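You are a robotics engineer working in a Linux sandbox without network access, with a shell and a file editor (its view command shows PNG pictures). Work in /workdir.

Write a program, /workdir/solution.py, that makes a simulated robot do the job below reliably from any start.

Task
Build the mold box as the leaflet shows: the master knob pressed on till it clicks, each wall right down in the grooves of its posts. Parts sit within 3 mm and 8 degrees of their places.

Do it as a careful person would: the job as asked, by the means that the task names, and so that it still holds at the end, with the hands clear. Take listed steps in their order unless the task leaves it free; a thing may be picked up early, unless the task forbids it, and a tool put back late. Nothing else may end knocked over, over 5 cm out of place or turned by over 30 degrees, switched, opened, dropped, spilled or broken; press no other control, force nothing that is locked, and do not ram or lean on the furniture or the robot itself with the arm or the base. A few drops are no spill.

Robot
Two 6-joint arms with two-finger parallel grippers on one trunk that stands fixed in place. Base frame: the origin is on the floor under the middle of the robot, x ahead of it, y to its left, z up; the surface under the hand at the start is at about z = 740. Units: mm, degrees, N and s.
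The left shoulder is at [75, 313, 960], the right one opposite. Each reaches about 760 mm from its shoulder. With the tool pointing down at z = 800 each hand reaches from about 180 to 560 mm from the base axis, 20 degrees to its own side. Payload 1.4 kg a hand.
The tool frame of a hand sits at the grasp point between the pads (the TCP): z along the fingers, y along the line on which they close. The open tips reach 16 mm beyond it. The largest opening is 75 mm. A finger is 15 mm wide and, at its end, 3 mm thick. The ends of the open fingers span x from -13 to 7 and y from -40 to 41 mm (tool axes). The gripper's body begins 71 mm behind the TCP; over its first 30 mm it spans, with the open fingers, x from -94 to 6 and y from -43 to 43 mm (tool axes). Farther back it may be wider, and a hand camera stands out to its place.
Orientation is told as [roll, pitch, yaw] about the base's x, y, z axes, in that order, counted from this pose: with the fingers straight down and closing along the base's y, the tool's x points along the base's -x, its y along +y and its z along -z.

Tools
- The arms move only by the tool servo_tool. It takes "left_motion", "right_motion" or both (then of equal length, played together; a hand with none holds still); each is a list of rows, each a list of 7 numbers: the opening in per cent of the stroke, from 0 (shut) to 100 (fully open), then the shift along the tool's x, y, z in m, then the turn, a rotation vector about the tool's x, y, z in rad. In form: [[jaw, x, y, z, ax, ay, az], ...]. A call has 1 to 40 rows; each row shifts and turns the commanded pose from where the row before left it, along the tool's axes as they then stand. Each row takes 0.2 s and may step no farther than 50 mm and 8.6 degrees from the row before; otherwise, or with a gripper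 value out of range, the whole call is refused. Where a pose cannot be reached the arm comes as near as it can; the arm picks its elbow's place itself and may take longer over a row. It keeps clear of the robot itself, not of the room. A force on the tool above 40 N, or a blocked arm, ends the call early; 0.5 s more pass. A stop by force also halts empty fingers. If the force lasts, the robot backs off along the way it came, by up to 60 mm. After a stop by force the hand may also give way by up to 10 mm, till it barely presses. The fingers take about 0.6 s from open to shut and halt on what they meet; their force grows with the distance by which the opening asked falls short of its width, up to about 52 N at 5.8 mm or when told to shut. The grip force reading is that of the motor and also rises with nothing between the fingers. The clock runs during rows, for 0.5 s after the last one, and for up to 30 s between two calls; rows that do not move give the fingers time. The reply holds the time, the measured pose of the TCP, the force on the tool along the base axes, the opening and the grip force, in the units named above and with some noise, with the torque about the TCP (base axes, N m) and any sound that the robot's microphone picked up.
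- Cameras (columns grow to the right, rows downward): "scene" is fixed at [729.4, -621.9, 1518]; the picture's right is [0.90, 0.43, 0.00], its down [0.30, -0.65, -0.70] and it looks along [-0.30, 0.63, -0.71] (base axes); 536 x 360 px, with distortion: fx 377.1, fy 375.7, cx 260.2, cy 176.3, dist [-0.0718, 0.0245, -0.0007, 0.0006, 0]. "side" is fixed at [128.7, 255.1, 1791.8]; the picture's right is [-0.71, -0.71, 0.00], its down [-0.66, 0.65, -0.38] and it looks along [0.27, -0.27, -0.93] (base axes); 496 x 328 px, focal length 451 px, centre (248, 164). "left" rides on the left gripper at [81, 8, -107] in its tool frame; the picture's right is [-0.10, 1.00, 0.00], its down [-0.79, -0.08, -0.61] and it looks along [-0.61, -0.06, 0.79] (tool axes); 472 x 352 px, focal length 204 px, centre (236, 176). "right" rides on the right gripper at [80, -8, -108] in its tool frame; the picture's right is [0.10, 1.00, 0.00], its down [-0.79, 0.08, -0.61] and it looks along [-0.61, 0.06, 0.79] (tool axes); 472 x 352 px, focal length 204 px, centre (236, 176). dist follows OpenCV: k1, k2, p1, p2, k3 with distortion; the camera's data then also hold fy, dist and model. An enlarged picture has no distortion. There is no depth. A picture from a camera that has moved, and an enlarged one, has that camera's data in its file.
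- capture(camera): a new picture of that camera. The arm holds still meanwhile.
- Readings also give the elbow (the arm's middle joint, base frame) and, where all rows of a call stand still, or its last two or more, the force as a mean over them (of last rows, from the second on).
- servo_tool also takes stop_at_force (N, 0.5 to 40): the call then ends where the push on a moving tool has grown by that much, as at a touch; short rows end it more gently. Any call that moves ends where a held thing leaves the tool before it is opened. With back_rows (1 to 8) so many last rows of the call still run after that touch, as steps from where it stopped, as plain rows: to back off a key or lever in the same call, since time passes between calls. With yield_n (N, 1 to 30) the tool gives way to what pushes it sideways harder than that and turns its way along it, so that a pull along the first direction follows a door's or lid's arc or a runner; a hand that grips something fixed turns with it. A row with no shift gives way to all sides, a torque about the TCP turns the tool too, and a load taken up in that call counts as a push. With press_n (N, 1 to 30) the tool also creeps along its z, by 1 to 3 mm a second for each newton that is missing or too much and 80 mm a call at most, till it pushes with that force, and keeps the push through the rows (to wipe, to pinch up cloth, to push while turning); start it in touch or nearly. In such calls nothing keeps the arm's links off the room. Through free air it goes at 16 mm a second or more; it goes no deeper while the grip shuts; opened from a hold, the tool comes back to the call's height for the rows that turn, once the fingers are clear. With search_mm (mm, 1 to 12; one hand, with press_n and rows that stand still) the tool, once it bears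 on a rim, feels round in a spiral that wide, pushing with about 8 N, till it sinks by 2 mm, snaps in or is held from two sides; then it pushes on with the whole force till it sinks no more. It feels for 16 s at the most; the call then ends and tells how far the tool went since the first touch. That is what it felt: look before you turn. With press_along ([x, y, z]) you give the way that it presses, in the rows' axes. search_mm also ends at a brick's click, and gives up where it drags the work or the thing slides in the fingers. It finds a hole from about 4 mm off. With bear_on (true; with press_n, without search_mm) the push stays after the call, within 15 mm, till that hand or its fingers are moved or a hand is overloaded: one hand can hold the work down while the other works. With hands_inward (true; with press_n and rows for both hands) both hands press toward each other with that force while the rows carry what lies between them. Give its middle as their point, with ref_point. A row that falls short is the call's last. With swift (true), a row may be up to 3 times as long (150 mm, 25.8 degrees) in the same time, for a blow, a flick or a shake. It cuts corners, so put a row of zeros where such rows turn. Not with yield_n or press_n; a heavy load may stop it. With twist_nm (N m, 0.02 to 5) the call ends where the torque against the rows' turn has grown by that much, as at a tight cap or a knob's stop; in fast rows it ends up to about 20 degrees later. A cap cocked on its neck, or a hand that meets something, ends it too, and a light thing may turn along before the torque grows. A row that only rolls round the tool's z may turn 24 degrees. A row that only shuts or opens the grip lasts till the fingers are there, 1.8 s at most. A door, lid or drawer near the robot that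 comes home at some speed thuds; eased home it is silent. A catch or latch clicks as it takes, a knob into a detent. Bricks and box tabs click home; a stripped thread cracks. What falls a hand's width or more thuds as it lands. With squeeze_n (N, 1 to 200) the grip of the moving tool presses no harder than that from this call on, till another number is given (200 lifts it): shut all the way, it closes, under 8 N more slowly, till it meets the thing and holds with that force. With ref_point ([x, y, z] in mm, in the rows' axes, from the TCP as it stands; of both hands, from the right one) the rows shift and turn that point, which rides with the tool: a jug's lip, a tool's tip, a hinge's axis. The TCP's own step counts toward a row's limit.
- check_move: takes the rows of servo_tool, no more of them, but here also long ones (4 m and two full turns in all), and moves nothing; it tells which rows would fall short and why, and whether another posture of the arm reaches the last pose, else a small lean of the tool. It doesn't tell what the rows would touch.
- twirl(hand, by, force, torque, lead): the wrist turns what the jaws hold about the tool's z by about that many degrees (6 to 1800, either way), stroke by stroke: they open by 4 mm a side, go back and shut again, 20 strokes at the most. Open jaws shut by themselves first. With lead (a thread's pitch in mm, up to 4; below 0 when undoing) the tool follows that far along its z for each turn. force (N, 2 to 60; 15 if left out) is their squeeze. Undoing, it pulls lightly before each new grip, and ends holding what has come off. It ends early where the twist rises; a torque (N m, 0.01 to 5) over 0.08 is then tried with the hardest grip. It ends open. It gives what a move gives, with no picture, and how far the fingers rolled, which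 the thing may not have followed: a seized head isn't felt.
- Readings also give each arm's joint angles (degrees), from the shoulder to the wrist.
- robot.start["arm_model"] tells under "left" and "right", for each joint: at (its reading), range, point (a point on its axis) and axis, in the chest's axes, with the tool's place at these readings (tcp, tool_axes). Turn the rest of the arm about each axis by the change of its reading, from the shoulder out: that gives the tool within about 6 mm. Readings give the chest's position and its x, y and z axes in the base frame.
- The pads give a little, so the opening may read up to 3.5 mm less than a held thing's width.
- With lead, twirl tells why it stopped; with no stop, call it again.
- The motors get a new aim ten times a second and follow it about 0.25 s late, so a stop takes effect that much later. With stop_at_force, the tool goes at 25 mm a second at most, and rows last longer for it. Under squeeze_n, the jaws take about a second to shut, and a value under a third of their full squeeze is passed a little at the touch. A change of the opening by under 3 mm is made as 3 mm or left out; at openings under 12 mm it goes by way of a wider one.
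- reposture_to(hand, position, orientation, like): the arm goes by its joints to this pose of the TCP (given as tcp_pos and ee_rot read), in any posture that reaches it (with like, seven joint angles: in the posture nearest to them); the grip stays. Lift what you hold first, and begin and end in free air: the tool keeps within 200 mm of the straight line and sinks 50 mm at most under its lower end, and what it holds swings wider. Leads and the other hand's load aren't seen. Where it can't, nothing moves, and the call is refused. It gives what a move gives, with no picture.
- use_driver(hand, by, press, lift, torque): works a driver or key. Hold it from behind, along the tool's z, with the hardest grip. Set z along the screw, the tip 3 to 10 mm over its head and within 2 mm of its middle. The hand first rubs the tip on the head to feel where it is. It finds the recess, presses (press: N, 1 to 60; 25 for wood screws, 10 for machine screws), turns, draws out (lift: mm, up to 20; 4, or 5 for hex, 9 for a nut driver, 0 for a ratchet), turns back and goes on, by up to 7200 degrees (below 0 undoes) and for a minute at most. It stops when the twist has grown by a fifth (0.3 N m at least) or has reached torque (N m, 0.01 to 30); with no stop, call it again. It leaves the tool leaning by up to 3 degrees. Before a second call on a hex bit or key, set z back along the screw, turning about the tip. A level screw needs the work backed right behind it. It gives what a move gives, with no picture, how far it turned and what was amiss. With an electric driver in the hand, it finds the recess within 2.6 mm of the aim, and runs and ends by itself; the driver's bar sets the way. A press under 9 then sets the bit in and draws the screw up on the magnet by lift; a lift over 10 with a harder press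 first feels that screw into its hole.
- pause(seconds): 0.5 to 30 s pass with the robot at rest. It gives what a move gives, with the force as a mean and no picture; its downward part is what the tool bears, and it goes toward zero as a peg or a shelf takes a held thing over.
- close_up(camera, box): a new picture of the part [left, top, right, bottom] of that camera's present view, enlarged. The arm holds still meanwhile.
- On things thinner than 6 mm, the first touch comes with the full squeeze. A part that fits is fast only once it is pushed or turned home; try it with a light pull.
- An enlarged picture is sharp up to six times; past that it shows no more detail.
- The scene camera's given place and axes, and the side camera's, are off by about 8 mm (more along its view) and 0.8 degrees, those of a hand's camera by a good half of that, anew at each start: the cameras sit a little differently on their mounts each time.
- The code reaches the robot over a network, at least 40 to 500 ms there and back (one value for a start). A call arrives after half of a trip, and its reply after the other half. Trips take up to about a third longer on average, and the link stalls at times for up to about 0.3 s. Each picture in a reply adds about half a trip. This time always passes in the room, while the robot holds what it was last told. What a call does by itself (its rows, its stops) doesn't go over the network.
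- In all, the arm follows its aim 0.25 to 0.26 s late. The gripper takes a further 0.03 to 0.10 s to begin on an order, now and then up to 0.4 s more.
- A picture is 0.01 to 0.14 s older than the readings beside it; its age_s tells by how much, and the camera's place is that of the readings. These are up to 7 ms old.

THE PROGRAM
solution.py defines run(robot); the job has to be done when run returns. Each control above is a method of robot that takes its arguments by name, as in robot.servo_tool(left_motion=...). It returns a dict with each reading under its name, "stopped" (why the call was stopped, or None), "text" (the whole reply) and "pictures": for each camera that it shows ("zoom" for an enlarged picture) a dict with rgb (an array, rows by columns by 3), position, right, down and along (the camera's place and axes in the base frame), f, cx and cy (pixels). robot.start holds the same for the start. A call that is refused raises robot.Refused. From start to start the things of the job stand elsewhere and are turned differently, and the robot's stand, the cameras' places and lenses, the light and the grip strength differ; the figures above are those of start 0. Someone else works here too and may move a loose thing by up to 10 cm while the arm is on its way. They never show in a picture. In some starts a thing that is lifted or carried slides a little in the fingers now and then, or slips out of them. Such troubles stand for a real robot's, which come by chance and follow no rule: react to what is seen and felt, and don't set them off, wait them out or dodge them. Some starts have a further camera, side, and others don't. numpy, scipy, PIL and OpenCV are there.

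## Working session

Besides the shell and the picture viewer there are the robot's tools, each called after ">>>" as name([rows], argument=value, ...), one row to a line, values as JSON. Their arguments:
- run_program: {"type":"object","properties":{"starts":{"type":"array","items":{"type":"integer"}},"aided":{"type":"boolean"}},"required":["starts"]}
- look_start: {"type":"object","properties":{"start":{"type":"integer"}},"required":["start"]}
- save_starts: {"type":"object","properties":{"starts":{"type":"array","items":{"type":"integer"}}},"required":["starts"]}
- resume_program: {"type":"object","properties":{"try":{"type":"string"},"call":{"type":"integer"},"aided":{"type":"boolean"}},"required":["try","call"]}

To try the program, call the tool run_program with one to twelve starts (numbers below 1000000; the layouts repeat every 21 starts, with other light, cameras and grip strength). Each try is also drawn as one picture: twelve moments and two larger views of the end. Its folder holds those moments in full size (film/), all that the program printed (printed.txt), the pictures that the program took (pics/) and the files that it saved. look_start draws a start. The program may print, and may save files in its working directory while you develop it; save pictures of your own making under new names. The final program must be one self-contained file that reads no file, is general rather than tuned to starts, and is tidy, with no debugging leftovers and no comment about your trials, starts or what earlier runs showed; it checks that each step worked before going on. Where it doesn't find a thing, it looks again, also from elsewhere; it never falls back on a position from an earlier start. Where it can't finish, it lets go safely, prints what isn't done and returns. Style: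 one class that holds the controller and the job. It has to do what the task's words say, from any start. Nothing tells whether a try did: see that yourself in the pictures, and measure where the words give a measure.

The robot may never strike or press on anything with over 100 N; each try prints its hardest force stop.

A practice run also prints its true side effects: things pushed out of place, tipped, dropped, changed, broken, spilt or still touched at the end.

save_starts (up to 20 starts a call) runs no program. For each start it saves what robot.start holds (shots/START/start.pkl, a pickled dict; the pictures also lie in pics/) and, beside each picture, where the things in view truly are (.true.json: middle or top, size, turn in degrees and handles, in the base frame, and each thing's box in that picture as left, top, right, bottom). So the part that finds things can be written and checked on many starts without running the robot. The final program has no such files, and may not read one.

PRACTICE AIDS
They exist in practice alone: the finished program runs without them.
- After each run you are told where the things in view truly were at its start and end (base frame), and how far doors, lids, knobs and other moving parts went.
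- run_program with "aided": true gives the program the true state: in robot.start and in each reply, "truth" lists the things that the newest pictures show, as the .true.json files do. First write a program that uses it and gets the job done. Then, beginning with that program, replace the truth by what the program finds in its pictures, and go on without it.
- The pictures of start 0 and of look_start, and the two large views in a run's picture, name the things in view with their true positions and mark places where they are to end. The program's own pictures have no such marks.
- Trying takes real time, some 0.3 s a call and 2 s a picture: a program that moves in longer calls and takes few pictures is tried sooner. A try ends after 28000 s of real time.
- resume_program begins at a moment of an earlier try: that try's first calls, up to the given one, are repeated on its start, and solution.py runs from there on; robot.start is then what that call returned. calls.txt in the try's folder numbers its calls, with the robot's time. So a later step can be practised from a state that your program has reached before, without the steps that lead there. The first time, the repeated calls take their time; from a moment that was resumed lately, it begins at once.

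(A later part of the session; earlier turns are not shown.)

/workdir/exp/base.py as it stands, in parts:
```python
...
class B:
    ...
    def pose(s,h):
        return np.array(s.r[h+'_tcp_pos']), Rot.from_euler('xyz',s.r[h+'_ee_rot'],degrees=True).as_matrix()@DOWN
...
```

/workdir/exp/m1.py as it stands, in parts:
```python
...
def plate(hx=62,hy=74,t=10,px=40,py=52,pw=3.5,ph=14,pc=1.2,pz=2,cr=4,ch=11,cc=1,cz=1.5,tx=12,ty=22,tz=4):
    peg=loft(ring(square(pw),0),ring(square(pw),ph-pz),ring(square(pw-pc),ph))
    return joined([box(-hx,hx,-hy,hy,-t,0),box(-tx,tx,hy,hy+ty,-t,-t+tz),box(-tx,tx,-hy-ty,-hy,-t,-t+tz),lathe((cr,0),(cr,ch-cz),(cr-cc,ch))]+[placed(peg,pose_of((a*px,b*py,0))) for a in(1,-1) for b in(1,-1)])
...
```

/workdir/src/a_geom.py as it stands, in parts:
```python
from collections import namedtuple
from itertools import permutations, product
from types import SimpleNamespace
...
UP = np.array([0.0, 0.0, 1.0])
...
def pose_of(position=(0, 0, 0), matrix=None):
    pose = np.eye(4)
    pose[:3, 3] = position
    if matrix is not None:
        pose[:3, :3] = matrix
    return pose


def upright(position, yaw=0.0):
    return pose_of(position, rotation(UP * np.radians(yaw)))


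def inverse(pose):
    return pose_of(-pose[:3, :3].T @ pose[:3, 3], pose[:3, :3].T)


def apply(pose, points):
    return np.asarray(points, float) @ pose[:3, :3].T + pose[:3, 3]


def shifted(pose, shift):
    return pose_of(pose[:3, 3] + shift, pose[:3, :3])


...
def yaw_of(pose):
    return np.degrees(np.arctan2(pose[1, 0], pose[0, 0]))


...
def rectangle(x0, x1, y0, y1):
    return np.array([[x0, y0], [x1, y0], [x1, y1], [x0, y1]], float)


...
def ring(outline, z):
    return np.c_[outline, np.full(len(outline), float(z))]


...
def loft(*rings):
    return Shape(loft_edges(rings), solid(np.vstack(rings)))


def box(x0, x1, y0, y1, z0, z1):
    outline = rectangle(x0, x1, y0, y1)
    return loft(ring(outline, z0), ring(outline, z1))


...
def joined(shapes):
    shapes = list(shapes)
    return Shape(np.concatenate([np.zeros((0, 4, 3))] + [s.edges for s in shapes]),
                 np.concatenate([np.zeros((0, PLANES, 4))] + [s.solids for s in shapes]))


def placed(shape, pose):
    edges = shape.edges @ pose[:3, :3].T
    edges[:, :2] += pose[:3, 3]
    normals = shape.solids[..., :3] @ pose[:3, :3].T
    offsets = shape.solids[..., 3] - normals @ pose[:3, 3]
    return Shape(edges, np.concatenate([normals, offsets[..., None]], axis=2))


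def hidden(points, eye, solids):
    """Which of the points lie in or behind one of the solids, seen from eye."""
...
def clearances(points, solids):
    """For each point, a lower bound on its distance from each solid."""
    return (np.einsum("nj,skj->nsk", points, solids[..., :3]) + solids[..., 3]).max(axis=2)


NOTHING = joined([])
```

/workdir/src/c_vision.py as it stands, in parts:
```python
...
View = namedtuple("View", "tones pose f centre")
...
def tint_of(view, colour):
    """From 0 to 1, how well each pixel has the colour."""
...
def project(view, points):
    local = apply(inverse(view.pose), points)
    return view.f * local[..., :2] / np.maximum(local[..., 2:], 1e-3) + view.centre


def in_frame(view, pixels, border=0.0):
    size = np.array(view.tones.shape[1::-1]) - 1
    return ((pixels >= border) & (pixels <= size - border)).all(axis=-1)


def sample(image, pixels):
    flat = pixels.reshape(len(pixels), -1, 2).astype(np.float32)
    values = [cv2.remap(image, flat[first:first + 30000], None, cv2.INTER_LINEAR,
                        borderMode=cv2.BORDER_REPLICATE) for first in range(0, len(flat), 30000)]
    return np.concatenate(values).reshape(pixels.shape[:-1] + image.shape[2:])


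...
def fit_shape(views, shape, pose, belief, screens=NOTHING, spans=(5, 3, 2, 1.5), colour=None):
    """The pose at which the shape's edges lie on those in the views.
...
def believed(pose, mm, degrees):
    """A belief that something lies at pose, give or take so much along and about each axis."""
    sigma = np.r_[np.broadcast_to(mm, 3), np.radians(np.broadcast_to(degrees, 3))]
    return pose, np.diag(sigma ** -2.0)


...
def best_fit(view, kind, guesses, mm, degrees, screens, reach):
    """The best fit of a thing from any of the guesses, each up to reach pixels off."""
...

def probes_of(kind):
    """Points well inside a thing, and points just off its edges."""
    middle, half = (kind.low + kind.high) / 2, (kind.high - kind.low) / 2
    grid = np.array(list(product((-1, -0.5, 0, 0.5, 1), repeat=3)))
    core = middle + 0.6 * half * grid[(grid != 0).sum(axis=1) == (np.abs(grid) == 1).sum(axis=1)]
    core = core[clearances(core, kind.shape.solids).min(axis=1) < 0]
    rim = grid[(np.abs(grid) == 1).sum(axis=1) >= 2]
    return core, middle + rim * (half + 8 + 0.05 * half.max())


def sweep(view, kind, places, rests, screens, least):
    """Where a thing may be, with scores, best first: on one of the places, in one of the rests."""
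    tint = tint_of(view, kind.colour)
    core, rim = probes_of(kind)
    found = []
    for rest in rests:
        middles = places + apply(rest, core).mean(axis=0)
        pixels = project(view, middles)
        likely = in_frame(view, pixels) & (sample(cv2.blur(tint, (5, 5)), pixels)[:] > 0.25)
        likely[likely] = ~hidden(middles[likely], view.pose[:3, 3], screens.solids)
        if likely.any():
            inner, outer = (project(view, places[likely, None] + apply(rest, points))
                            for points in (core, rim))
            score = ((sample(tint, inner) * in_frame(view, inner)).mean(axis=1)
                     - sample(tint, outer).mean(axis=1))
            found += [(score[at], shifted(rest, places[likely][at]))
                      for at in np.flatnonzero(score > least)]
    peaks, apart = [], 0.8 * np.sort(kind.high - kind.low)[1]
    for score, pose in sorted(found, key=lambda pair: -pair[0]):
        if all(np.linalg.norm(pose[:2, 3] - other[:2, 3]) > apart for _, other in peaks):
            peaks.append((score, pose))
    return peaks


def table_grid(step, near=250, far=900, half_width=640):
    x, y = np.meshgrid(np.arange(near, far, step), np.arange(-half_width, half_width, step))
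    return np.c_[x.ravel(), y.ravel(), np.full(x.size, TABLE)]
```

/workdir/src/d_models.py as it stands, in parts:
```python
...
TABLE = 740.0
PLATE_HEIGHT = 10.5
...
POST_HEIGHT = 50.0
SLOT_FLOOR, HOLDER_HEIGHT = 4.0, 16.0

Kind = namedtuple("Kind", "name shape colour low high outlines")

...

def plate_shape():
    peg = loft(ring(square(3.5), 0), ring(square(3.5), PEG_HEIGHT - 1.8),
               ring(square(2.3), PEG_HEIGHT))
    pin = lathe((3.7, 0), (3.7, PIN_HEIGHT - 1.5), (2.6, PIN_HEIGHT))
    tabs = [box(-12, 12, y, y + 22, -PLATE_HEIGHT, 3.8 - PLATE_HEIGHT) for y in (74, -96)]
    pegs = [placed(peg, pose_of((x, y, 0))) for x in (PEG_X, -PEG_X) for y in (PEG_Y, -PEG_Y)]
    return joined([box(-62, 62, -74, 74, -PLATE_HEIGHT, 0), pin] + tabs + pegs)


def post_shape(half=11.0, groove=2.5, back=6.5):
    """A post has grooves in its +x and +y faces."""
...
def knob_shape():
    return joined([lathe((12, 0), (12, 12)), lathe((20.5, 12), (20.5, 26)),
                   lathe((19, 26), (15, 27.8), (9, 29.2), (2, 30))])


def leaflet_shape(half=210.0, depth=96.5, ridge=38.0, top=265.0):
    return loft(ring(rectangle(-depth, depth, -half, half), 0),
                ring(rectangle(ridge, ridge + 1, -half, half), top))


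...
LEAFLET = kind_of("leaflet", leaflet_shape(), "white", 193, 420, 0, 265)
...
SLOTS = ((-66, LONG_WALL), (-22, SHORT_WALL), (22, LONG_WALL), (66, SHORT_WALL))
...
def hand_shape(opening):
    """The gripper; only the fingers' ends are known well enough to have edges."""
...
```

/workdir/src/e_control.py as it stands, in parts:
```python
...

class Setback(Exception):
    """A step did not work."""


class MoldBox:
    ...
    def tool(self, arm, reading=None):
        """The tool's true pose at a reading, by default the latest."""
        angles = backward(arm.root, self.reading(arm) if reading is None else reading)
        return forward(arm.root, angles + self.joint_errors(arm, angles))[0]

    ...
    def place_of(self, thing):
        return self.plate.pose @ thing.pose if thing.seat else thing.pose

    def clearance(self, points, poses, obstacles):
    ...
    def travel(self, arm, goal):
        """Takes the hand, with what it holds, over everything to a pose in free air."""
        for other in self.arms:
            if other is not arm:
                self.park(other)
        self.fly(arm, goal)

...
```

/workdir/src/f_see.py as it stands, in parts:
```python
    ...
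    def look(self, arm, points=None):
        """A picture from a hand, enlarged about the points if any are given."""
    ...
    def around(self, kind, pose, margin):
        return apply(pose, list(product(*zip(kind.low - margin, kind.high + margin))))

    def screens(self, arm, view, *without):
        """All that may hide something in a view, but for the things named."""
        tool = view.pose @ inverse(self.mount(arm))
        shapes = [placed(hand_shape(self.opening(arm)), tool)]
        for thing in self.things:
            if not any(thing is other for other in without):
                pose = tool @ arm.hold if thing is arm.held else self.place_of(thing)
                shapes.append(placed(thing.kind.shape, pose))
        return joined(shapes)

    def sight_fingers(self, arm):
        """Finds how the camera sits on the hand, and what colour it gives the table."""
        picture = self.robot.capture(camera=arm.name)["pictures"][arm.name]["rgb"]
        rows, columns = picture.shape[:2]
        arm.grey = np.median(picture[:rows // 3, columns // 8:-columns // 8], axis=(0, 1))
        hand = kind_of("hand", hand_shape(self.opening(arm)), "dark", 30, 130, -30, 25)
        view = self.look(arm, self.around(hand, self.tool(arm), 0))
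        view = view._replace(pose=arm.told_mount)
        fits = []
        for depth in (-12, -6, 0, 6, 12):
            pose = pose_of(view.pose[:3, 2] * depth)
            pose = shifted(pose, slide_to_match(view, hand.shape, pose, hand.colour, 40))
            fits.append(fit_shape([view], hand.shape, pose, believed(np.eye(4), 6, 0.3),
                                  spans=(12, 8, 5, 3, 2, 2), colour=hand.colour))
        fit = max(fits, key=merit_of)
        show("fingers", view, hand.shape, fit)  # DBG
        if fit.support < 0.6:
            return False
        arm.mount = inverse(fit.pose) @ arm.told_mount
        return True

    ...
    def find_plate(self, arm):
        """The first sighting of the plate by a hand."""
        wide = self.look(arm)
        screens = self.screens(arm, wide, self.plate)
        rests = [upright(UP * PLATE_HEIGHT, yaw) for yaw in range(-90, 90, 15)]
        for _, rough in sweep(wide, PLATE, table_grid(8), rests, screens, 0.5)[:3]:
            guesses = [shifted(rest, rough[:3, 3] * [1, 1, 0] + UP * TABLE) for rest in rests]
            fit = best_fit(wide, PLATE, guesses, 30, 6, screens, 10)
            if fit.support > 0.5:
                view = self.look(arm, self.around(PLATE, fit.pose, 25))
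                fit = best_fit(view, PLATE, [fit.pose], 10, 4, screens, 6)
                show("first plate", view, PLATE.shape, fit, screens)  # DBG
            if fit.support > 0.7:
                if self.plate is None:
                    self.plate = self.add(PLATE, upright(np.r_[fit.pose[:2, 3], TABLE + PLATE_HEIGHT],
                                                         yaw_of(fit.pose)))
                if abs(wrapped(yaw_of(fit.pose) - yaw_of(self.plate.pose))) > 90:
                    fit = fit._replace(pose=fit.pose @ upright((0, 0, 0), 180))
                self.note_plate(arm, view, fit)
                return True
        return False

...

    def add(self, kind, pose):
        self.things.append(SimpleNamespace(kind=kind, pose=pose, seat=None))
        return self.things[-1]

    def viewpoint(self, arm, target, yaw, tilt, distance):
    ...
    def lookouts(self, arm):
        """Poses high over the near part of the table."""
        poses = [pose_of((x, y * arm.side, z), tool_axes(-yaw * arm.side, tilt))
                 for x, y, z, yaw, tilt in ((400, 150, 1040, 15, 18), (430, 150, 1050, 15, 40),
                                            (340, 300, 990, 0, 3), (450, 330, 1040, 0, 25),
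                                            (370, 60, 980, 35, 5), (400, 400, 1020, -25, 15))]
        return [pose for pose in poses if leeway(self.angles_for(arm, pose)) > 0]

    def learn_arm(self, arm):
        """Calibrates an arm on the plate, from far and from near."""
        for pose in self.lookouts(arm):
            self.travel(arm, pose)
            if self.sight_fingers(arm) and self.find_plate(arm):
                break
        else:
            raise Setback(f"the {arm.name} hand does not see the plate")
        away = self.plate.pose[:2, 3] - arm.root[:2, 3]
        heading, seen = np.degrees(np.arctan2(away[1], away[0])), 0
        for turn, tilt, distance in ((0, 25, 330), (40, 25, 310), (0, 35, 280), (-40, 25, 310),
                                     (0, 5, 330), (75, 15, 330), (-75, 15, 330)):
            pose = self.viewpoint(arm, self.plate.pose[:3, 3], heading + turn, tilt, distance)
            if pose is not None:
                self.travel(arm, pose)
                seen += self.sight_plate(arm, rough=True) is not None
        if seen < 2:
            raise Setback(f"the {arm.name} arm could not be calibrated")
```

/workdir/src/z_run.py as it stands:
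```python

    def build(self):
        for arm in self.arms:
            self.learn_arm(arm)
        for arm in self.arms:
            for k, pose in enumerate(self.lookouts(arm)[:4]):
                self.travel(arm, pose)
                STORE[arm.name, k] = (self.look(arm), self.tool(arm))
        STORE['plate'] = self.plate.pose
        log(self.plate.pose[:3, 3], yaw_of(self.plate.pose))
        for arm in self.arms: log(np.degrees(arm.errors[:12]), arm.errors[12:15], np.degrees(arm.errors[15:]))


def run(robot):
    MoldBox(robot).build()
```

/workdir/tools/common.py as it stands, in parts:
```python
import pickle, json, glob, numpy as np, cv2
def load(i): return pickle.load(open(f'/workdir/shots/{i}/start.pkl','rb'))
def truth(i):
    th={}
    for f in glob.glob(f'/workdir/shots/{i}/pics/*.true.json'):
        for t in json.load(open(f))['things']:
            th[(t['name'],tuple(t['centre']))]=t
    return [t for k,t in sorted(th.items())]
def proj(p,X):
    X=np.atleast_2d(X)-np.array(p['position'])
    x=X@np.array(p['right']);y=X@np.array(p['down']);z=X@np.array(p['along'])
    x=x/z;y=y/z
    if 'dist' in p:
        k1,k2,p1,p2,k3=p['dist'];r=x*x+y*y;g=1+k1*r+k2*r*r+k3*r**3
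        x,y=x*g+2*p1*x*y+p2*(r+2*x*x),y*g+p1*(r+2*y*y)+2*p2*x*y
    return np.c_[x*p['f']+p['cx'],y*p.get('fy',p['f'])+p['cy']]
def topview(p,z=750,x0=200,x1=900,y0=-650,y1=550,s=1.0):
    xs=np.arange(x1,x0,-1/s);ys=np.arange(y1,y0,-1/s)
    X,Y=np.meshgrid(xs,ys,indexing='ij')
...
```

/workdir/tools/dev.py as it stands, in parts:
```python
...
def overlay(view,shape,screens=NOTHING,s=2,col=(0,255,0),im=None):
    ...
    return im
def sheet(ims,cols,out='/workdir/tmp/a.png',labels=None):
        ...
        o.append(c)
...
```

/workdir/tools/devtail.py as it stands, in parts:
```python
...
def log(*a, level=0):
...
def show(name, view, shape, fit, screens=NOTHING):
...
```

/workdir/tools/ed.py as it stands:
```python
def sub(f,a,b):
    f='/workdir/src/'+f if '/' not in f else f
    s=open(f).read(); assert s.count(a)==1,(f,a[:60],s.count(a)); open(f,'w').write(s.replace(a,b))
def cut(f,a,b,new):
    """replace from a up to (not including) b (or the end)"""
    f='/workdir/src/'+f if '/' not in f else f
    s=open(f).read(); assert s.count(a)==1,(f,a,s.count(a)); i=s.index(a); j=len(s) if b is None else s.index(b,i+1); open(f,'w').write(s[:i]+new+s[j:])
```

>>> run_program(starts=[11,19])

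```text
start 11: the program ran to its end; ended at 67 s after 45 calls; force stops 0; side effects: none; picture: runs/011_start11/film.png
truly, at the start (base frame, mm): corner post middle [442.0, -180.0, 765.0], turned -39.0 degrees; corner post middle [534.0, -251.0, 765.0], turned -80.0 degrees; corner post middle [699.0, -298.0, 765.0], turned 40.0 degrees; corner post middle [541.0, -495.0, 765.0], turned 79.0 degrees; long mold wall middle [411.0, 213.0, 769.0], turned -120.0 degrees; short mold wall middle [449.0, 191.0, 769.0], turned -120.0 degrees; long mold wall middle [487.0, 169.0, 769.0], turned -120.0 degrees; short mold wall middle [525.0, 146.0, 769.0], turned -120.0 degrees; master knob middle [645.0, -184.0, 755.0], turned -27.0 degrees; wall holder middle [468.0, 180.0, 748.0], turned -120.0 degrees
truly, at the end (base frame, mm): corner post middle [442.0, -180.0, 765.0], turned -39.0 degrees; corner post middle [534.0, -251.0, 765.0], turned -80.0 degrees; corner post middle [699.0, -298.0, 765.0], turned 40.0 degrees; corner post middle [541.0, -495.0, 765.0], turned 79.0 degrees; long mold wall middle [411.0, 213.0, 769.0], turned -120.0 degrees; short mold wall middle [449.0, 191.0, 769.0], turned -120.0 degrees; long mold wall middle [487.0, 169.0, 769.0], turned -120.0 degrees; short mold wall middle [525.0, 146.0, 769.0], turned -120.0 degrees; master knob middle [645.0, -184.0, 755.0], turned -27.0 degrees; wall holder middle [468.0, 180.0, 748.0], turned -120.0 degrees

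start 19: the program ran to its end; ended at 75 s after 48 calls; force stops 0; side effects: none; picture: runs/011_start19/film.png
truly, at the start (base frame, mm): corner post middle [395.0, 54.0, 765.0], turned -170.0 degrees; corner post middle [485.0, -167.0, 765.0], turned 148.0 degrees; corner post middle [703.0, -136.0, 765.0], turned -77.0 degrees; corner post middle [758.0, -108.0, 765.0], turned -160.0 degrees; long mold wall middle [381.0, 371.0, 769.0], turned -124.0 degrees; short mold wall middle [417.0, 347.0, 769.0], turned -124.0 degrees; long mold wall middle [454.0, 322.0, 769.0], turned -124.0 degrees; short mold wall middle [491.0, 298.0, 769.0], turned -124.0 degrees; master knob middle [531.0, -38.0, 755.0], turned -93.0 degrees; wall holder middle [436.0, 334.0, 748.0], turned -124.0 degrees
truly, at the end (base frame, mm): corner post middle [395.0, 54.0, 765.0], turned -170.0 degrees; corner post middle [485.0, -167.0, 765.0], turned 148.0 degrees; corner post middle [703.0, -136.0, 765.0], turned -77.0 degrees; corner post middle [758.0, -108.0, 765.0], turned -160.0 degrees; long mold wall middle [381.0, 371.0, 769.0], turned -124.0 degrees; short mold wall middle [417.0, 347.0, 769.0], turned -124.0 degrees; long mold wall middle [454.0, 322.0, 769.0], turned -124.0 degrees; short mold wall middle [491.0, 298.0, 769.0], turned -124.0 degrees; master knob middle [531.0, -38.0, 755.0], turned -93.0 degrees; wall holder middle [436.0, 334.0, 748.0], turned -124.0 degrees; leaflet middle [820.0, 164.0, 873.0], turned -103.0 degrees
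```

```bash
cd /workdir && for d in runs/011*; do grep -v "send" $d/log.txt | grep -v "fit plate"; done
```

```text
2 [3] fit fingers 0.85 150
2 [5] fit first plate 0.88 382
1 [5] plate right 0.88 382 miss [  0.     0.   -10.04   1.65   2.56  -0.04] sig [0.46 0.33 0.93 0.36 0.34 0.17]
1 [7] plate right 0.93 414 miss [-1.29  2.05  0.38  0.16  0.02  0.14] sig [0.39 0.18 0.53 0.24 0.25 0.16]
1 [9] plate right 0.92 450 miss [ 0.91 -1.31  1.24  0.02 -0.2  -0.08] sig [0.22 0.36 0.52 0.21 0.28 0.12]
1 [11] plate right 0.91 473 miss [ 1.17  1.08  1.33  0.17 -0.34 -0.02] sig [0.35 0.16 0.33 0.15 0.17 0.13]
1 [13] plate right 0.96 425 miss [ 2.42 -0.44  1.47  0.29 -0.21  0.1 ] sig [0.33 0.12 0.39 0.22 0.19 0.15]
2 [17] fit fingers 0.8 160
2 [19] fit first plate 0.96 404
1 [19] plate left 0.96 404 miss [-3.89 13.78 -7.42  0.61  0.6   1.25] sig [0.45 0.5  0.87 0.23 0.28 0.13]
1 [21] plate left 0.97 415 miss [-3.52 -4.99  3.04 -0.6   0.08 -0.02] sig [0.35 0.25 0.55 0.22 0.26 0.13]
1 [23] plate left 0.96 419 miss [-0.13  0.65 -1.06 -0.33  0.67 -0.03] sig [0.32 0.13 0.39 0.24 0.2  0.16]
1 [25] plate left 0.92 478 miss [-0.39  0.11  1.02 -0.44  0.12  0.23] sig [0.31 0.19 0.34 0.14 0.18 0.11]
1 [27] plate left 0.95 413 miss [-1.48 -0.85 -1.67 -0.3   0.43 -0.12] sig [0.13 0.34 0.46 0.21 0.28 0.11]
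0 [45] [519.33 -50.69 750.5 ] -0.09
0 [45] [ 0.76 -0.8  -0.3  -0.41 -2.06  0.98  0.    0.03  0.13  0.5   0.36  0.  ] [ 0.01  0.   -0.63] [ 0.27 -0.26 -0.04]
0 [45] [ 0.58 -0.97 -1.24 -0.22 -0.91 -1.28  0.    0.11  0.37  0.49  0.27  0.  ] [ 0.79 -0.28 -0.54] [-0.15 -0.    0.16]
0 [45] cpu 4.15
2 [4] fit fingers 0.88 157
2 [6] fit first plate 0.96 423
1 [6] plate right 0.96 423 miss [ 0.    0.   12.31  2.01 -2.23  0.04] sig [0.43 0.68 0.8  0.2  0.24 0.12]
1 [8] plate right 0.95 382 miss [14.16  2.79  5.46  0.51 -0.68 -0.1 ] sig [0.41 0.31 0.6  0.24 0.27 0.15]
1 [10] plate right 0.95 419 miss [ 3.31  1.25 -1.46  0.66  0.14 -0.16] sig [0.11 0.33 0.43 0.2  0.27 0.11]
1 [12] plate right 0.94 480 miss [-2.91 -0.42 -0.76  0.07  0.46 -0.02] sig [0.27 0.22 0.35 0.14 0.18 0.1 ]
1 [14] plate right 0.96 399 miss [-0.55 -0.45 -2.12 -0.22  1.18 -0.04] sig [0.35 0.14 0.42 0.25 0.21 0.18]
2 [18] fit fingers 0.88 138
2 [20] fit first plate 0.99 399
1 [20] plate left 0.99 399 miss [ 35.9  -19.73  10.77  -1.01  -3.61  -1.56] sig [0.52 0.23 0.83 0.34 0.32 0.19]
1 [22] plate left 0.95 408 miss [-2.78  0.42  0.24  0.12 -0.27 -0.04] sig [0.42 0.19 0.57 0.25 0.26 0.16]
1 [24] plate left 0.99 412 miss [-0.81  2.57 -0.27  0.23  0.18  0.16] sig [0.35 0.14 0.45 0.23 0.22 0.16]
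1 [26] plate left 0.95 473 miss [ 0.96  1.84  1.94  0.32 -0.23  0.32] sig [0.34 0.13 0.31 0.14 0.17 0.12]
1 [28] plate left 0.94 451 miss [-0.97  1.57 -0.58  0.04  0.29  0.17] sig [0.17 0.31 0.47 0.2  0.27 0.1 ]
1 [30] plate left 0.95 355 miss [-1.35 -3.48  1.5  -0.13  0.05 -0.16] sig [0.15 0.33 0.64 0.29 0.43 0.13]
0 [48] [504.95  97.93 750.5 ] -0.18
0 [48] [-0.18 -1.62 -1.26  4.19 -2.09 -3.    0.    0.17  0.37  0.11  0.23  0.01] [ 0.27  0.3  -0.24] [-0.2  -0.03  0.  ]
0 [48] [ 0.43  0.87 -0.4   4.07 -0.37  0.67  0.   -0.05  0.11  0.24  0.04 -0.  ] [1.52 0.29 0.34] [ 0.07  0.22 -0.14]
0 [48] cpu 4.27
```

```bash
cd /workdir && cat > tmp/t4.py <<'EOF'
import sys; sys.path.insert(0,'/workdir/tools')
from dev import *
ims=[];lab=[]
for st in (11,19):
    S=pickle.load(open(f'runs/011_start{st}/store.pkl','rb'))
    for h in('right','left'):
      for k in (0,1,3):
        t0=time.time(); v,tool=S[h,k]; v=View(*v); scr=joined([placed(hand_shape(75),tool)])
        pk=sweep(v,LEAFLET,table_grid(15,550,1000),[upright((0,0,0),y) for y in range(-45,46,9)],scr,0.2)
        if not pk: print('none'); continue
        g=pk[0][1]
        f=best_fit(v,LEAFLET,[upright(g[:3,3],yaw_of(g)+d) for d in(-12,-6,0,6,12)],(30,30,3),(0.7,0.7,10),scr,25)
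        print(st,h,k,[round(float(p[0]),2) for p in pk],g[:2,3],yaw_of(g).round(),round(f.support,2),f.count,f.pose[:3,3],yaw_of(f.pose).round(1),round(time.time()-t0,1))
        ims.append(overlay(v,placed(LEAFLET.shape,f.pose),scr,s=1)); lab.append((st,h,k))
sheet(ims,4,labels=lab)
EOF
python3 tmp/t4.py; python3 -c "
import sys; sys.path.insert(0,'tools')
import common
for i in range(21): print(i,[(t['centre'],t['yaw'],t['size']) for t in common.truth(i) if t['name']=='leaflet'],end='; ')"
```

```text
11 right 0 [0.68, 0.53, 0.35, 0.26, 0.25, 0.23] [955. -40.] 9.0 0.9 70 [ 837.45 -172.68  739.57] 2.2 0.3
11 right 1 [0.61, 0.56, 0.42, 0.35, 0.31, 0.28, 0.21] [910. 485.] 45.0 0.25 73 [917.85 476.66 740.53] 61.3 0.4
11 right 3 [0.66, 0.58, 0.39, 0.25] [ 955. -265.] -9.0 0.92 108 [ 836.45 -175.36  741.25] 1.8 0.2
11 left 0 [0.71, 0.55, 0.48, 0.32, 0.24] [ 985. -145.] -9.0 0.37 52 [ 911.42 -210.46  739.72] -12.6 0.3
11 left 1 [0.68, 0.63, 0.55, 0.36, 0.29, 0.21] [ 745. -100.] 0.0 0.79 115 [ 833.14 -163.7   739.74] 1.9 0.4
11 left 3 [0.59, 0.58, 0.37, 0.26, 0.25] [ 775. -115.] -18.0 0.68 90 [ 828.64 -108.88  735.58] 1.7 0.3
19 right 0 [0.71, 0.61, 0.44, 0.3, 0.28] [985. 155.] 36.0 0.63 41 [964.31  65.35 739.93] 9.7 0.3
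19 right 1 [0.58, 0.51, 0.44, 0.43, 0.36] [850. 530.] 27.0 0.39 74 [918.1  567.95 741.87] 11.4 0.4
19 right 3 [0.55, 0.52, 0.36, 0.35, 0.23] [850. 200.] 27.0 0.38 85 [822.93 256.09 738.75] 12.3 0.3
19 left 0 [0.87, 0.66, 0.45, 0.3, 0.29, 0.29, 0.24, 0.24] [955.   5.] -18.0 0.61 36 [978.13  82.14 739.92] -16.0 0.3
19 left 1 [0.66, 0.56, 0.45, 0.37, 0.33, 0.24, 0.21] [970.   5.] -27.0 0.42 91 [997.83  78.68 738.24] -14.7 0.4
19 left 3 [0.71, 0.62, 0.6, 0.42, 0.3] [985. 230.] 18.0 0.62 61 [1007.44  172.49  739.34] 38.4 0.3
0 []; 1 []; 2 []; 3 []; 4 []; 5 []; 6 []; 7 []; 8 []; 9 []; 10 []; 11 []; 12 []; 13 []; 14 []; 15 []; 16 []; 17 []; 18 []; 19 []; 20 []; 
```

View /workdir/tmp/a.png

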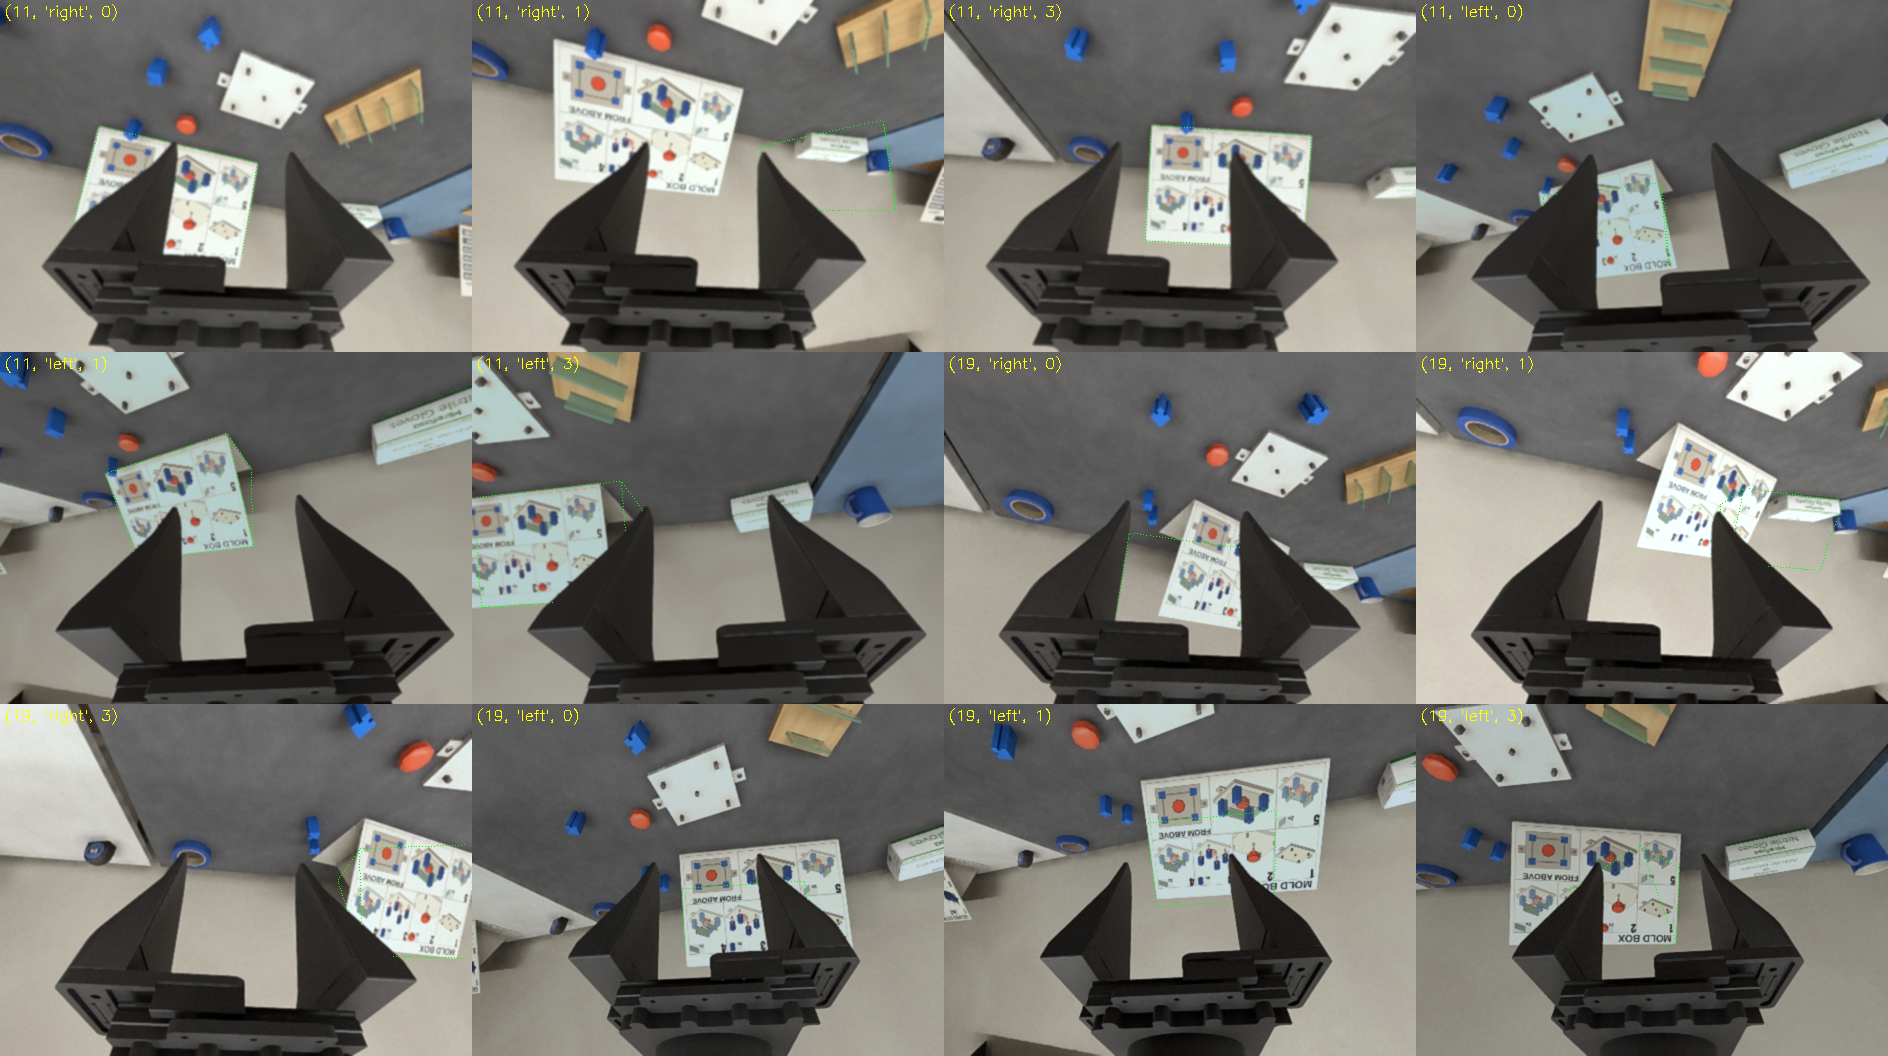

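```bash
cd /workdir && python3 - <<'EOF'
import sys; sys.path.insert(0,'tools')
from ed import *
cut('c_vision.py','def probes_of(kind):','def sweep(','')
sub('c_vision.py','''    core, rim = probes_of(kind)
    found = []
''','''    core, rim = kind.probes
    found = []
''')
sub('c_vision.py',"(sample(cv2.blur(tint, (5, 5)), pixels)[:] > 0.25)","(sample(soft, pixels) > 0.2)")
sub('c_vision.py','''    tint = tint_of(view, kind.colour)
    core''','''    tint = tint_of(view, kind.colour)
    soft = cv2.blur(tint, (7, 7))
    core''')
sub('c_vision.py','''    peaks, apart = [], 0.8 * np.sort(kind.high - kind.low)[1]
    for score, pose in sorted(found, key=lambda pair: -pair[0]):
''','''    peaks, apart = [], min(80, 0.9 * np.sort(kind.high - kind.low)[1])
    for score, pose in sorted(found, key=lambda pair: -pair[0])[:3000]:
''')
cut('d_models.py','Kind = namedtuple','def plate_shape','''Kind = namedtuple("Kind", "name shape colour low high outlines probes")


def kind_of(name, shape, colour, size, bottom=0.0, lit_part=None, probes=None):
    """A kind of thing.

    In the shade its colour may show on the lit part alone. The probes are
    points that have its colour, and points around it that do not.
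    """
    half = np.array(size) / 2
    middle = UP * (bottom + half[2])
    if probes is None:
        grid = np.array(list(product((-1, -0.5, 0, 0.5, 1), repeat=3)))
        core = middle + 0.6 * half * np.array(list(product((-1, 0, 1), repeat=3)))
        probes = (core[clearances(core, shape.solids).min(axis=1) < 0],
                  middle + grid[(np.abs(grid) == 1).sum(axis=1) >= 2] * (1.05 * half + 8))
    return Kind(name, shape, colour, middle - half, middle + half,
                [shape, lit_part] if lit_part else [shape], probes)


''')
cut('d_models.py','def leaflet_shape','SLOTS =','''def leaflet_kind(half=210.0, depth=96.5, ridge=38.0, top=265.0):
    """The leaflet faces -x and leans back; it is known by its foot."""
    shape = loft(ring(rectangle(-depth, depth, -half, half), 0),
                 ring(rectangle(ridge, ridge + 1, -half, half), top))
    along = np.linspace(12 - half, half - 12, 9)
    face = [(z * (depth + ridge) / top - depth, y, z) for y in along for z in (12, 30)]
    table = [(-depth - 15, y, 0) for y in along]
    table += [(x - depth, y, 0) for x in (5, 15, 25, 35) for y in (half + 30, -half - 30)]
    return kind_of("leaflet", shape, "white", (2 * depth, 2 * half, top),
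                   probes=(np.array(face), np.array(table)))


PLATE = kind_of("plate", plate_shape(), "white", (124, 148, PLATE_HEIGHT), -PLATE_HEIGHT,
                lit_part=box(-62, 62, -74, 74, -0.2, 0))
LEAFLET = leaflet_kind()
HOLDER = kind_of("holder", box(-56, 56, -82, 82, 0, HOLDER_HEIGHT), "wood",
                 (112, 164, HOLDER_HEIGHT))
KNOB = kind_of("knob", knob_shape(), "red", (41, 41, 30))
POST = kind_of("post", post_shape(), "blue", (22, 22, POST_HEIGHT))
LONG_WALL = kind_of("long wall", box(-45, 45, -2, 2, 0, 50), "green", (90, 4, 50))
SHORT_WALL = kind_of("short wall", box(-33, 33, -2, 2, 0, 50), "green", (66, 4, 50))
''')
sub('f_see.py','"dark", 30, 130, -30, 25)','"dark", (30, 130, 55), -30, probes=())')
EOF
python3 - <<'EOF'
import sys; sys.path.insert(0,'/workdir/tools')
from dev import *
for st in (11,19):
    S=pickle.load(open(f'runs/011_start{st}/store.pkl','rb'))
    for h in('right','left'):
      for k in (0,1,3):
        t0=time.time(); v,tool=S[h,k]; v=View(*v); scr=joined([placed(hand_shape(75),tool)])
        pk=sweep(v,LEAFLET,table_grid(12,550,1000),[upright((0,0,0),y) for y in range(-45,46,5)],scr,0.4)
        o=[]
        for sc,g in pk[:3]:
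            f=best_fit(v,LEAFLET,[g],(30,30,3),(0.7,0.7,10),scr,20); o.append((round(float(sc),2),round(float(f.support),2),f.count,f.pose[:2,3].round(),float(yaw_of(f.pose).round(1))))
        print(st,h,k,*o,round(time.time()-t0,1))
        for kind in (POST,KNOB,HOLDER):
            scr2=joined([scr,placed(LEAFLET.shape,upright({11:(837,-173,740),19:(805,164,740)}[st],{11:2,19:-13}[st]))])
            pk=sweep(v,kind,table_grid(4 if kind is not HOLDER else 8),[upright((0,0,0),y) for y in (range(0,180,15) if kind is HOLDER else (0,))],scr2,0.2)
            print('    ',kind.name,*[(round(float(s),2),*g[:2,3].astype(int).tolist()) for s,g in pk[:8]])
EOF
```

```text
11 right 0 (0.94, 0.91, 70, array([ 836., -173.]), 2.0) (0.73, 0.53, 62, array([ 835., -118.]), 2.1) (0.61, 0.37, 91, array([ 842., -268.]), 2.3) 0.2
     post (0.84, 442, -180) (0.8, 530, -252) (0.79, 698, -304) (0.68, 718, -300) (0.68, 550, -252) (0.66, 682, -292) (0.56, 858, -520) (0.55, 882, -528)
     knob (0.79, 642, -184)
     holder (0.9, 458, 168) (0.54, 538, 144) (0.32, 402, 232) (0.3, 490, 248)
11 right 1 (0.99, 0.82, 139, array([ 834., -174.]), 2.0) (0.78, 0.56, 124, array([830., -75.]), 2.0) (0.63, 0.54, 151, array([ 838., -270.]), 2.1) 0.3
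     post (0.81, 690, -296) (0.77, 710, -300) (0.59, 874, -524) (0.55, 854, -520) (0.54, 670, -296) (0.49, 806, -524) (0.48, 822, -540) (0.47, 834, -512)
     knob (0.8, 638, -188)
     holder (0.68, 506, 160)
11 right 3 (0.95, 0.91, 108, array([ 836., -175.]), 1.9) (0.71, 0.51, 124, array([832., -70.]), 1.8) (0.61, 0.66, 99, array([ 839., -264.]), 2.1) 0.2
     post (0.86, 698, -300) (0.82, 530, -256) (0.75, 718, -300) (0.74, 538, -500) (0.69, 550, -252) (0.66, 678, -304) (0.59, 558, -508) (0.55, 834, -528)
     knob (0.76, 646, -188)
     holder
11 left 0 (0.62, 0.25, 61, array([1001., -131.]), 28.5) (0.55, 0.58, 43, array([947., 407.]), 13.5) (0.54, 0.57, 65, array([900., 603.]), 13.4) 0.2
     post (0.83, 542, -512) (0.81, 538, -480) (0.79, 438, -180) (0.75, 538, -252) (0.73, 526, -236) (0.73, 702, -304) (0.71, 690, -288) (0.67, 450, -196)
     knob (0.44, 638, -176)
     holder (0.88, 482, 176) (0.25, 562, 168)
11 left 1 (0.88, 0.79, 114, array([ 834., -164.]), 1.8) (0.63, 0.48, 60, array([ 933., -419.]), 46.4) (0.62, 0.79, 115, array([ 833., -164.]), 1.9) 0.2
     post (0.78, 526, -232) (0.76, 542, -256) (0.73, 694, -288) (0.68, 682, -272) (0.66, 706, -304) (0.6, 450, -184) (0.59, 810, -552) (0.5, 810, -532)
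     knob (0.54, 638, -168)
     holder
11 left 3 (0.65, 0.9, 82, array([ 831., -164.]), 1.6) (0.6, 0.67, 92, array([ 829., -108.]), 1.9) (0.58, 0.36, 55, array([ 921., -103.]), 41.0) 0.2
     post
     knob (0.46, 630, -156)
     holder (0.68, 498, 160)
19 right 0 (0.56, 0.65, 26, array([922., 595.]), 10.3) (0.55, 0.14, 58, array([932., 127.]), -16.1) (0.47, 0.3, 46, array([981., 226.]), -10.7) 0.2
     post (0.86, 470, -168) (0.82, 378, 44) (0.77, 382, 64) (0.74, 678, -140) (0.72, 762, -108) (0.7, 742, -112) (0.69, 698, -140) (0.58, 810, -460)
     knob (0.59, 510, -48)
     holder (0.85, 450, 312) (0.21, 890, -448)
19 right 1 (0.89, 0.7, 118, array([807., 154.]), -13.4) (0.66, 0.51, 96, array([838., 232.]), -28.7) (0.61, 0.24, 83, array([960., 254.]), 40.8) 0.2
     post (0.74, 678, -144) (0.73, 766, -112) (0.69, 746, -116) (0.69, 698, -144) (0.61, 810, -464) (0.59, 830, -380) (0.59, 850, -388) (0.56, 870, -392)
     knob (0.4, 530, -48)
     holder (0.25, 474, 296) (0.21, 874, -480)
19 right 3 (0.62, 0.8, 97, array([804., 151.]), -13.3) (0.51, 0.36, 69, array([934., 120.]), -13.0) (0.5, 0.51, 114, array([781.,  49.]), -12.6) 0.2
     post (0.68, 470, -172) (0.68, 682, -144) (0.63, 754, -112) (0.63, 810, -472) (0.6, 702, -136) (0.59, 726, -128) (0.58, 830, -480) (0.58, 814, -396)
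     knob (0.65, 510, -56)
     holder
19 left 0 (0.81, 0.89, 72, array([809., 159.]), -13.6) (0.6, 0.43, 115, array([841., 290.]), -14.2) (0.49, 0.68, 47, array([792.,  88.]), -13.4) 0.2
     post (0.79, 382, 56) (0.74, 470, -172) (0.73, 734, -104) (0.72, 750, -116) (0.64, 466, -152) (0.58, 798, -428) (0.55, 482, -188) (0.52, 786, -372)
     knob (0.57, 510, -36)
     holder (0.56, 458, 312) (0.23, 810, 568)
19 left 1 (0.88, 0.89, 138, array([809., 167.]), -13.1) (0.63, 0.54, 143, array([832., 266.]), -13.2) (0.6, 0.19, 85, array([969., -14.]), -15.9) 0.2
     post (0.75, 474, -168) (0.74, 754, -112) (0.74, 698, -140) (0.74, 734, -96) (0.72, 674, -120) (0.72, 462, -152) (0.64, 798, -416) (0.56, 694, -120)
     knob (0.58, 514, -32)
     holder
19 left 3 (0.73, 0.85, 118, array([808., 168.]), -13.3) (0.54, 0.35, 71, array([1012.,  255.]), 47.4) (0.53, 0.3, 70, array([967., 566.]), 6.1) 0.2
     post (0.76, 698, -140) (0.75, 754, -112) (0.74, 678, -116) (0.74, 730, -92) (0.6, 862, -356) (0.57, 750, -92) (0.54, 842, -356) (0.52, 802, -332)
     knob (0.64, 514, -28)
     holder (0.31, 466, 304) (0.22, 810, 584)
```

```bash
cd /workdir && python3 - <<'EOF'
import sys; sys.path.insert(0,'tools')
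from ed import *
cut('c_vision.py','def sweep(','def table_grid','''def sweep(view, tint, kind, places, rests, screens):
    """The likeliest pose of a thing, on one of the places and in one of the rests, with its score."""
    soft = cv2.blur(tint, (7, 7))
    best = (0.0, None)
    for rest in rests:
        core, rim = (apply(rest, points) for points in kind.probes)
        pixels = project(view, places + core.mean(axis=0))
        likely = places[in_frame(view, pixels) & (sample(soft, pixels) > 0.2)]
        likely = likely[~hidden(likely + core.mean(axis=0), view.pose[:3, 3], screens.solids)]
        if len(likely):
            inner, outer = project(view, likely[:, None] + core), project(view, likely[:, None] + rim)
            score = ((sample(tint, inner) * in_frame(view, inner)).mean(axis=1)
                     - sample(tint, outer).mean(axis=1))
            if score.max() > best[0]:
                best = (score.max(), shifted(rest, likely[score.argmax()]))
    return best


def blank(view, tint, points):
    """Clears the tint where the body that the points span is seen."""
    if (apply(inverse(view.pose), points)[:, 2] > 10).all():
        cv2.fillConvexPoly(tint, cv2.convexHull(np.int32(np.round(project(view, points)))), 0)


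def shown_share(view, kind, pose, screens):
    """How much of a thing's colour shows where it should; None if it is out of sight."""
    points = apply(pose, kind.probes[0])
    pixels = project(view, points)
    open_to_view = in_frame(view, pixels) & ~hidden(points, view.pose[:3, 3], screens.solids)
    if open_to_view.mean() < 0.5:
        return None
    return sample(tint_of(view, kind.colour), pixels[open_to_view]).mean()


''')
cut('c_vision.py','def table_grid',None,'''def table_grid(step, far):
    x, y = np.meshgrid(np.arange(240, far, step), np.arange(-620, 620, step))
    return np.c_[x.ravel(), y.ravel(), np.full(x.size, TABLE)]
''')
sub('e_control.py','''        return self.plate.pose @ thing.pose if thing.seat else thing.pose
''','''        return self.place_of(thing.on) @ thing.pose if thing.on else thing.pose
''')
sub('f_see.py','''    def add(self, kind, pose):
        self.things.append(SimpleNamespace(kind=kind, pose=pose, seat=None))
        return self.things[-1]
''','''    def add(self, kind, pose, on=None):
        """Puts a thing on the map; its pose counts from the thing it is on, if any."""
        self.things.append(Thing(kind, pose, on))
        return self.things[-1]

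    def forget(self, thing):
        self.things = [other for other in self.things if thing not in (other, other.on)]

    def known(self, kind):
        return [thing for thing in self.things if thing.kind is kind]
''')
sub('e_control.py','''class Setback(Exception):''','''@dataclass(eq=False)
class Thing:
    kind: Kind
    pose: np.ndarray
    on: "Thing"


class Setback(Exception):''')
sub('a_geom.py','from itertools import permutations, product','from dataclasses import dataclass\nfrom itertools import product')
sub('f_see.py',"if not any(thing is other for other in without):","if thing not in without:")
cut('f_see.py','''        for _, rough in sweep(wide, PLATE''','''            guesses = [shifted''','''        tint = tint_of(wide, PLATE.colour)
        for _ in range(3):
            score, rough = sweep(wide, tint, PLATE, table_grid(8, 800), rests, screens)
            if score < 0.5:
                break
            blank(wide, tint, self.around(PLATE, rough, 0))
''')
EOF
cat > src/g_map.py <<'EOF'

    # -- Keeping the map ----------------------------------------------------

    def find_leaflet(self, arm):
        wide = self.look(arm)
        screens = self.screens(arm, wide)
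        rests = [upright((0, 0, 0), yaw) for yaw in range(-60, 61, 5)]
        score, rough = sweep(wide, tint_of(wide, LEAFLET.colour), LEAFLET, table_grid(12, 1000),
                             rests, screens)
        if score > 0.7:
            fit = best_fit(wide, LEAFLET, [rough], (30, 30, 3), (0.7, 0.7, 10), screens, 20)
            show("leaflet", wide, LEAFLET.shape, fit, screens)  # DBG
            if fit.support > 0.6 and fit.count > 80:
                self.add(LEAFLET, upright(np.r_[fit.pose[:2, 3], TABLE], yaw_of(fit.pose)))

    def examine(self, arm, kind, guesses, mm, degrees, *without):
        """A close look at a thing on the table; its fit, or None if it is not there."""
        view = self.look(arm, self.around(kind, guesses[0], 10 + mm))
        screens = self.screens(arm, view, *without)
        depth = np.linalg.norm(guesses[0][:3, 3] - view.pose[:3, 3])
        fit = best_fit(view, kind, guesses, (mm, mm, 1 + depth / 150), (0.7, 0.7, degrees), screens,
                       mm * view.f / depth)
        shown = shown_share(view, kind, fit.pose, screens) or 0.0
        show(f"{kind.name} {shown:.2f}", view, kind.shape, fit, screens)  # DBG
        return fit if fit.support > 0.55 and fit.count > 30 and shown > 0.7 else None

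    def standing(self, pose):
        return upright(np.r_[pose[:2, 3], TABLE], yaw_of(pose))

    def scan(self, arm):
        """Brings the map up to date with what a hand sees from where it is."""
        wide = self.look(arm)
        for kind, count in ((HOLDER, 1), (KNOB, 1), (POST, 4)):
            tint = tint_of(wide, kind.colour)
            for thing in self.known(kind):
                pose = self.tool(arm) @ arm.hold if thing is arm.held else self.place_of(thing)
                shown = shown_share(wide, kind, pose, self.screens(arm, wide, thing))
                if shown is not None and shown < 0.25 and not thing.on and thing is not arm.held:
                    log("gone", kind.name, pose[:3, 3], shown)  # DBG
                    self.forget(thing)
                else:
                    blank(wide, tint, self.around(kind, pose, 4))
            for _ in range(count + 2):
                if len(self.known(kind)) == count or not self.find(arm, kind, wide, tint):
                    break

    def find(self, arm, kind, wide, tint):
        """Examines the likeliest spot for a thing and rules it out; False if there is none."""
        yaws = {HOLDER: range(0, 180, 15), POST: range(0, 360, 15), KNOB: range(0, 45, 15)}[kind]
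        rests = [upright((0, 0, 0), yaw) for yaw in yaws]
        score, rough = sweep(wide, tint, kind, table_grid(8 if kind is HOLDER else 4, 790),
                             rests if kind is HOLDER else rests[:1], self.screens(arm, wide))
        if score < 0.35:
            return False
        fit = self.examine(arm, kind, [shifted(rest, rough[:3, 3]) for rest in rests], 12, 10)
        blank(wide, tint, self.around(kind, fit.pose if fit else rough, 2))
        if fit:
            log("found", kind.name, fit.pose[:3, 3], yaw_of(fit.pose), round(score, 2), round(fit.support, 2))  # DBG
            thing = self.add(kind, self.standing(fit.pose))
            if kind is HOLDER:
                self.fill_holder(arm, thing)
        return True

    def fill_holder(self, arm, holder):
        """Finds which way round the holder stands, and which walls are in it."""
        view = self.look(arm, self.around(HOLDER, shifted(holder.pose, UP * 20), 25))
        screens = self.screens(arm, view)
        ways = []
        for turn in (0, 180):
            pose = holder.pose @ upright((0, 0, 0), turn)
            pose = fit_shape([view], HOLDER.shape, pose, believed(pose, 4, 1), NOTHING, (6, 4, 2)).pose
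            fits = []
            for y, kind in SLOTS:
                guess = pose @ pose_of((0, y, SLOT_FLOOR))
                fits.append(fit_shape([view], kind.shape, guess, believed(guess, 1, 1),
                                      joined([screens, placed(HOLDER.shape, pose)]), (3, 2)))
                show(f"in holder {turn}", view, kind.shape, fits[-1], screens)  # DBG
            ways.append((sum(map(merit_of, fits)), turn, fits))
        _, turn, fits = max(ways, key=lambda way: way[0])
        log("holder ways", [(round(w[0]), [round(float(f.support), 2) for f in w[2]]) for w in ways])  # DBG
        holder.pose = holder.pose @ upright((0, 0, 0), turn)
        for (y, kind), fit in zip(SLOTS, fits):
            if fit.support > 0.4:
                self.add(kind, pose_of((0, y, SLOT_FLOOR)), holder)

    def all_found(self):
        return all(len(self.known(kind)) >= count for kind, count in
                   ((KNOB, 1), (POST, 4), (LONG_WALL, 2), (SHORT_WALL, 2)))

    def survey(self):
        """Looks from one lookout after another until every part is on the map."""
        for arm in self.arms[::-1]:
            for pose in self.lookouts(arm):
                if self.all_found():
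                    return
                self.travel(arm, pose)
                self.scan(arm)
EOF
python3 - <<'EOF'
import sys; sys.path.insert(0,'/workdir/tools')
from ed import *
sub('d_models.py','''Kind = namedtuple("Kind", "name shape colour low high outlines probes")
''','''
@dataclass(eq=False)
class Kind:
    name: str
    shape: Shape
    colour: str
    low: np.ndarray
    high: np.ndarray
    outlines: list
    probes: tuple
''')
sub('f_see.py','''        if seen < 2:
            raise Setback(f"the {arm.name} arm could not be calibrated")
''','''        if seen < 2:
            raise Setback(f"the {arm.name} arm could not be calibrated")
        for pose in self.lookouts(arm)[1::-1]:
            self.travel(arm, pose)
            if not self.known(LEAFLET):
                self.find_leaflet(arm)
            self.scan(arm)
''')
cut('z_run.py','    def build(self):','def run(','''    def build(self):
        for arm in self.arms:
            self.learn_arm(arm)
        self.survey()
        for t in self.things: log("map", t.kind.name, self.place_of(t)[:3, 3] - self.plate.pose[:3, 3], yaw_of(self.place_of(t)))
        log(self.plate.pose[:3, 3], yaw_of(self.plate.pose))


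''')
EOF
python3 tools/build.py
```

```text
1087 lines
```

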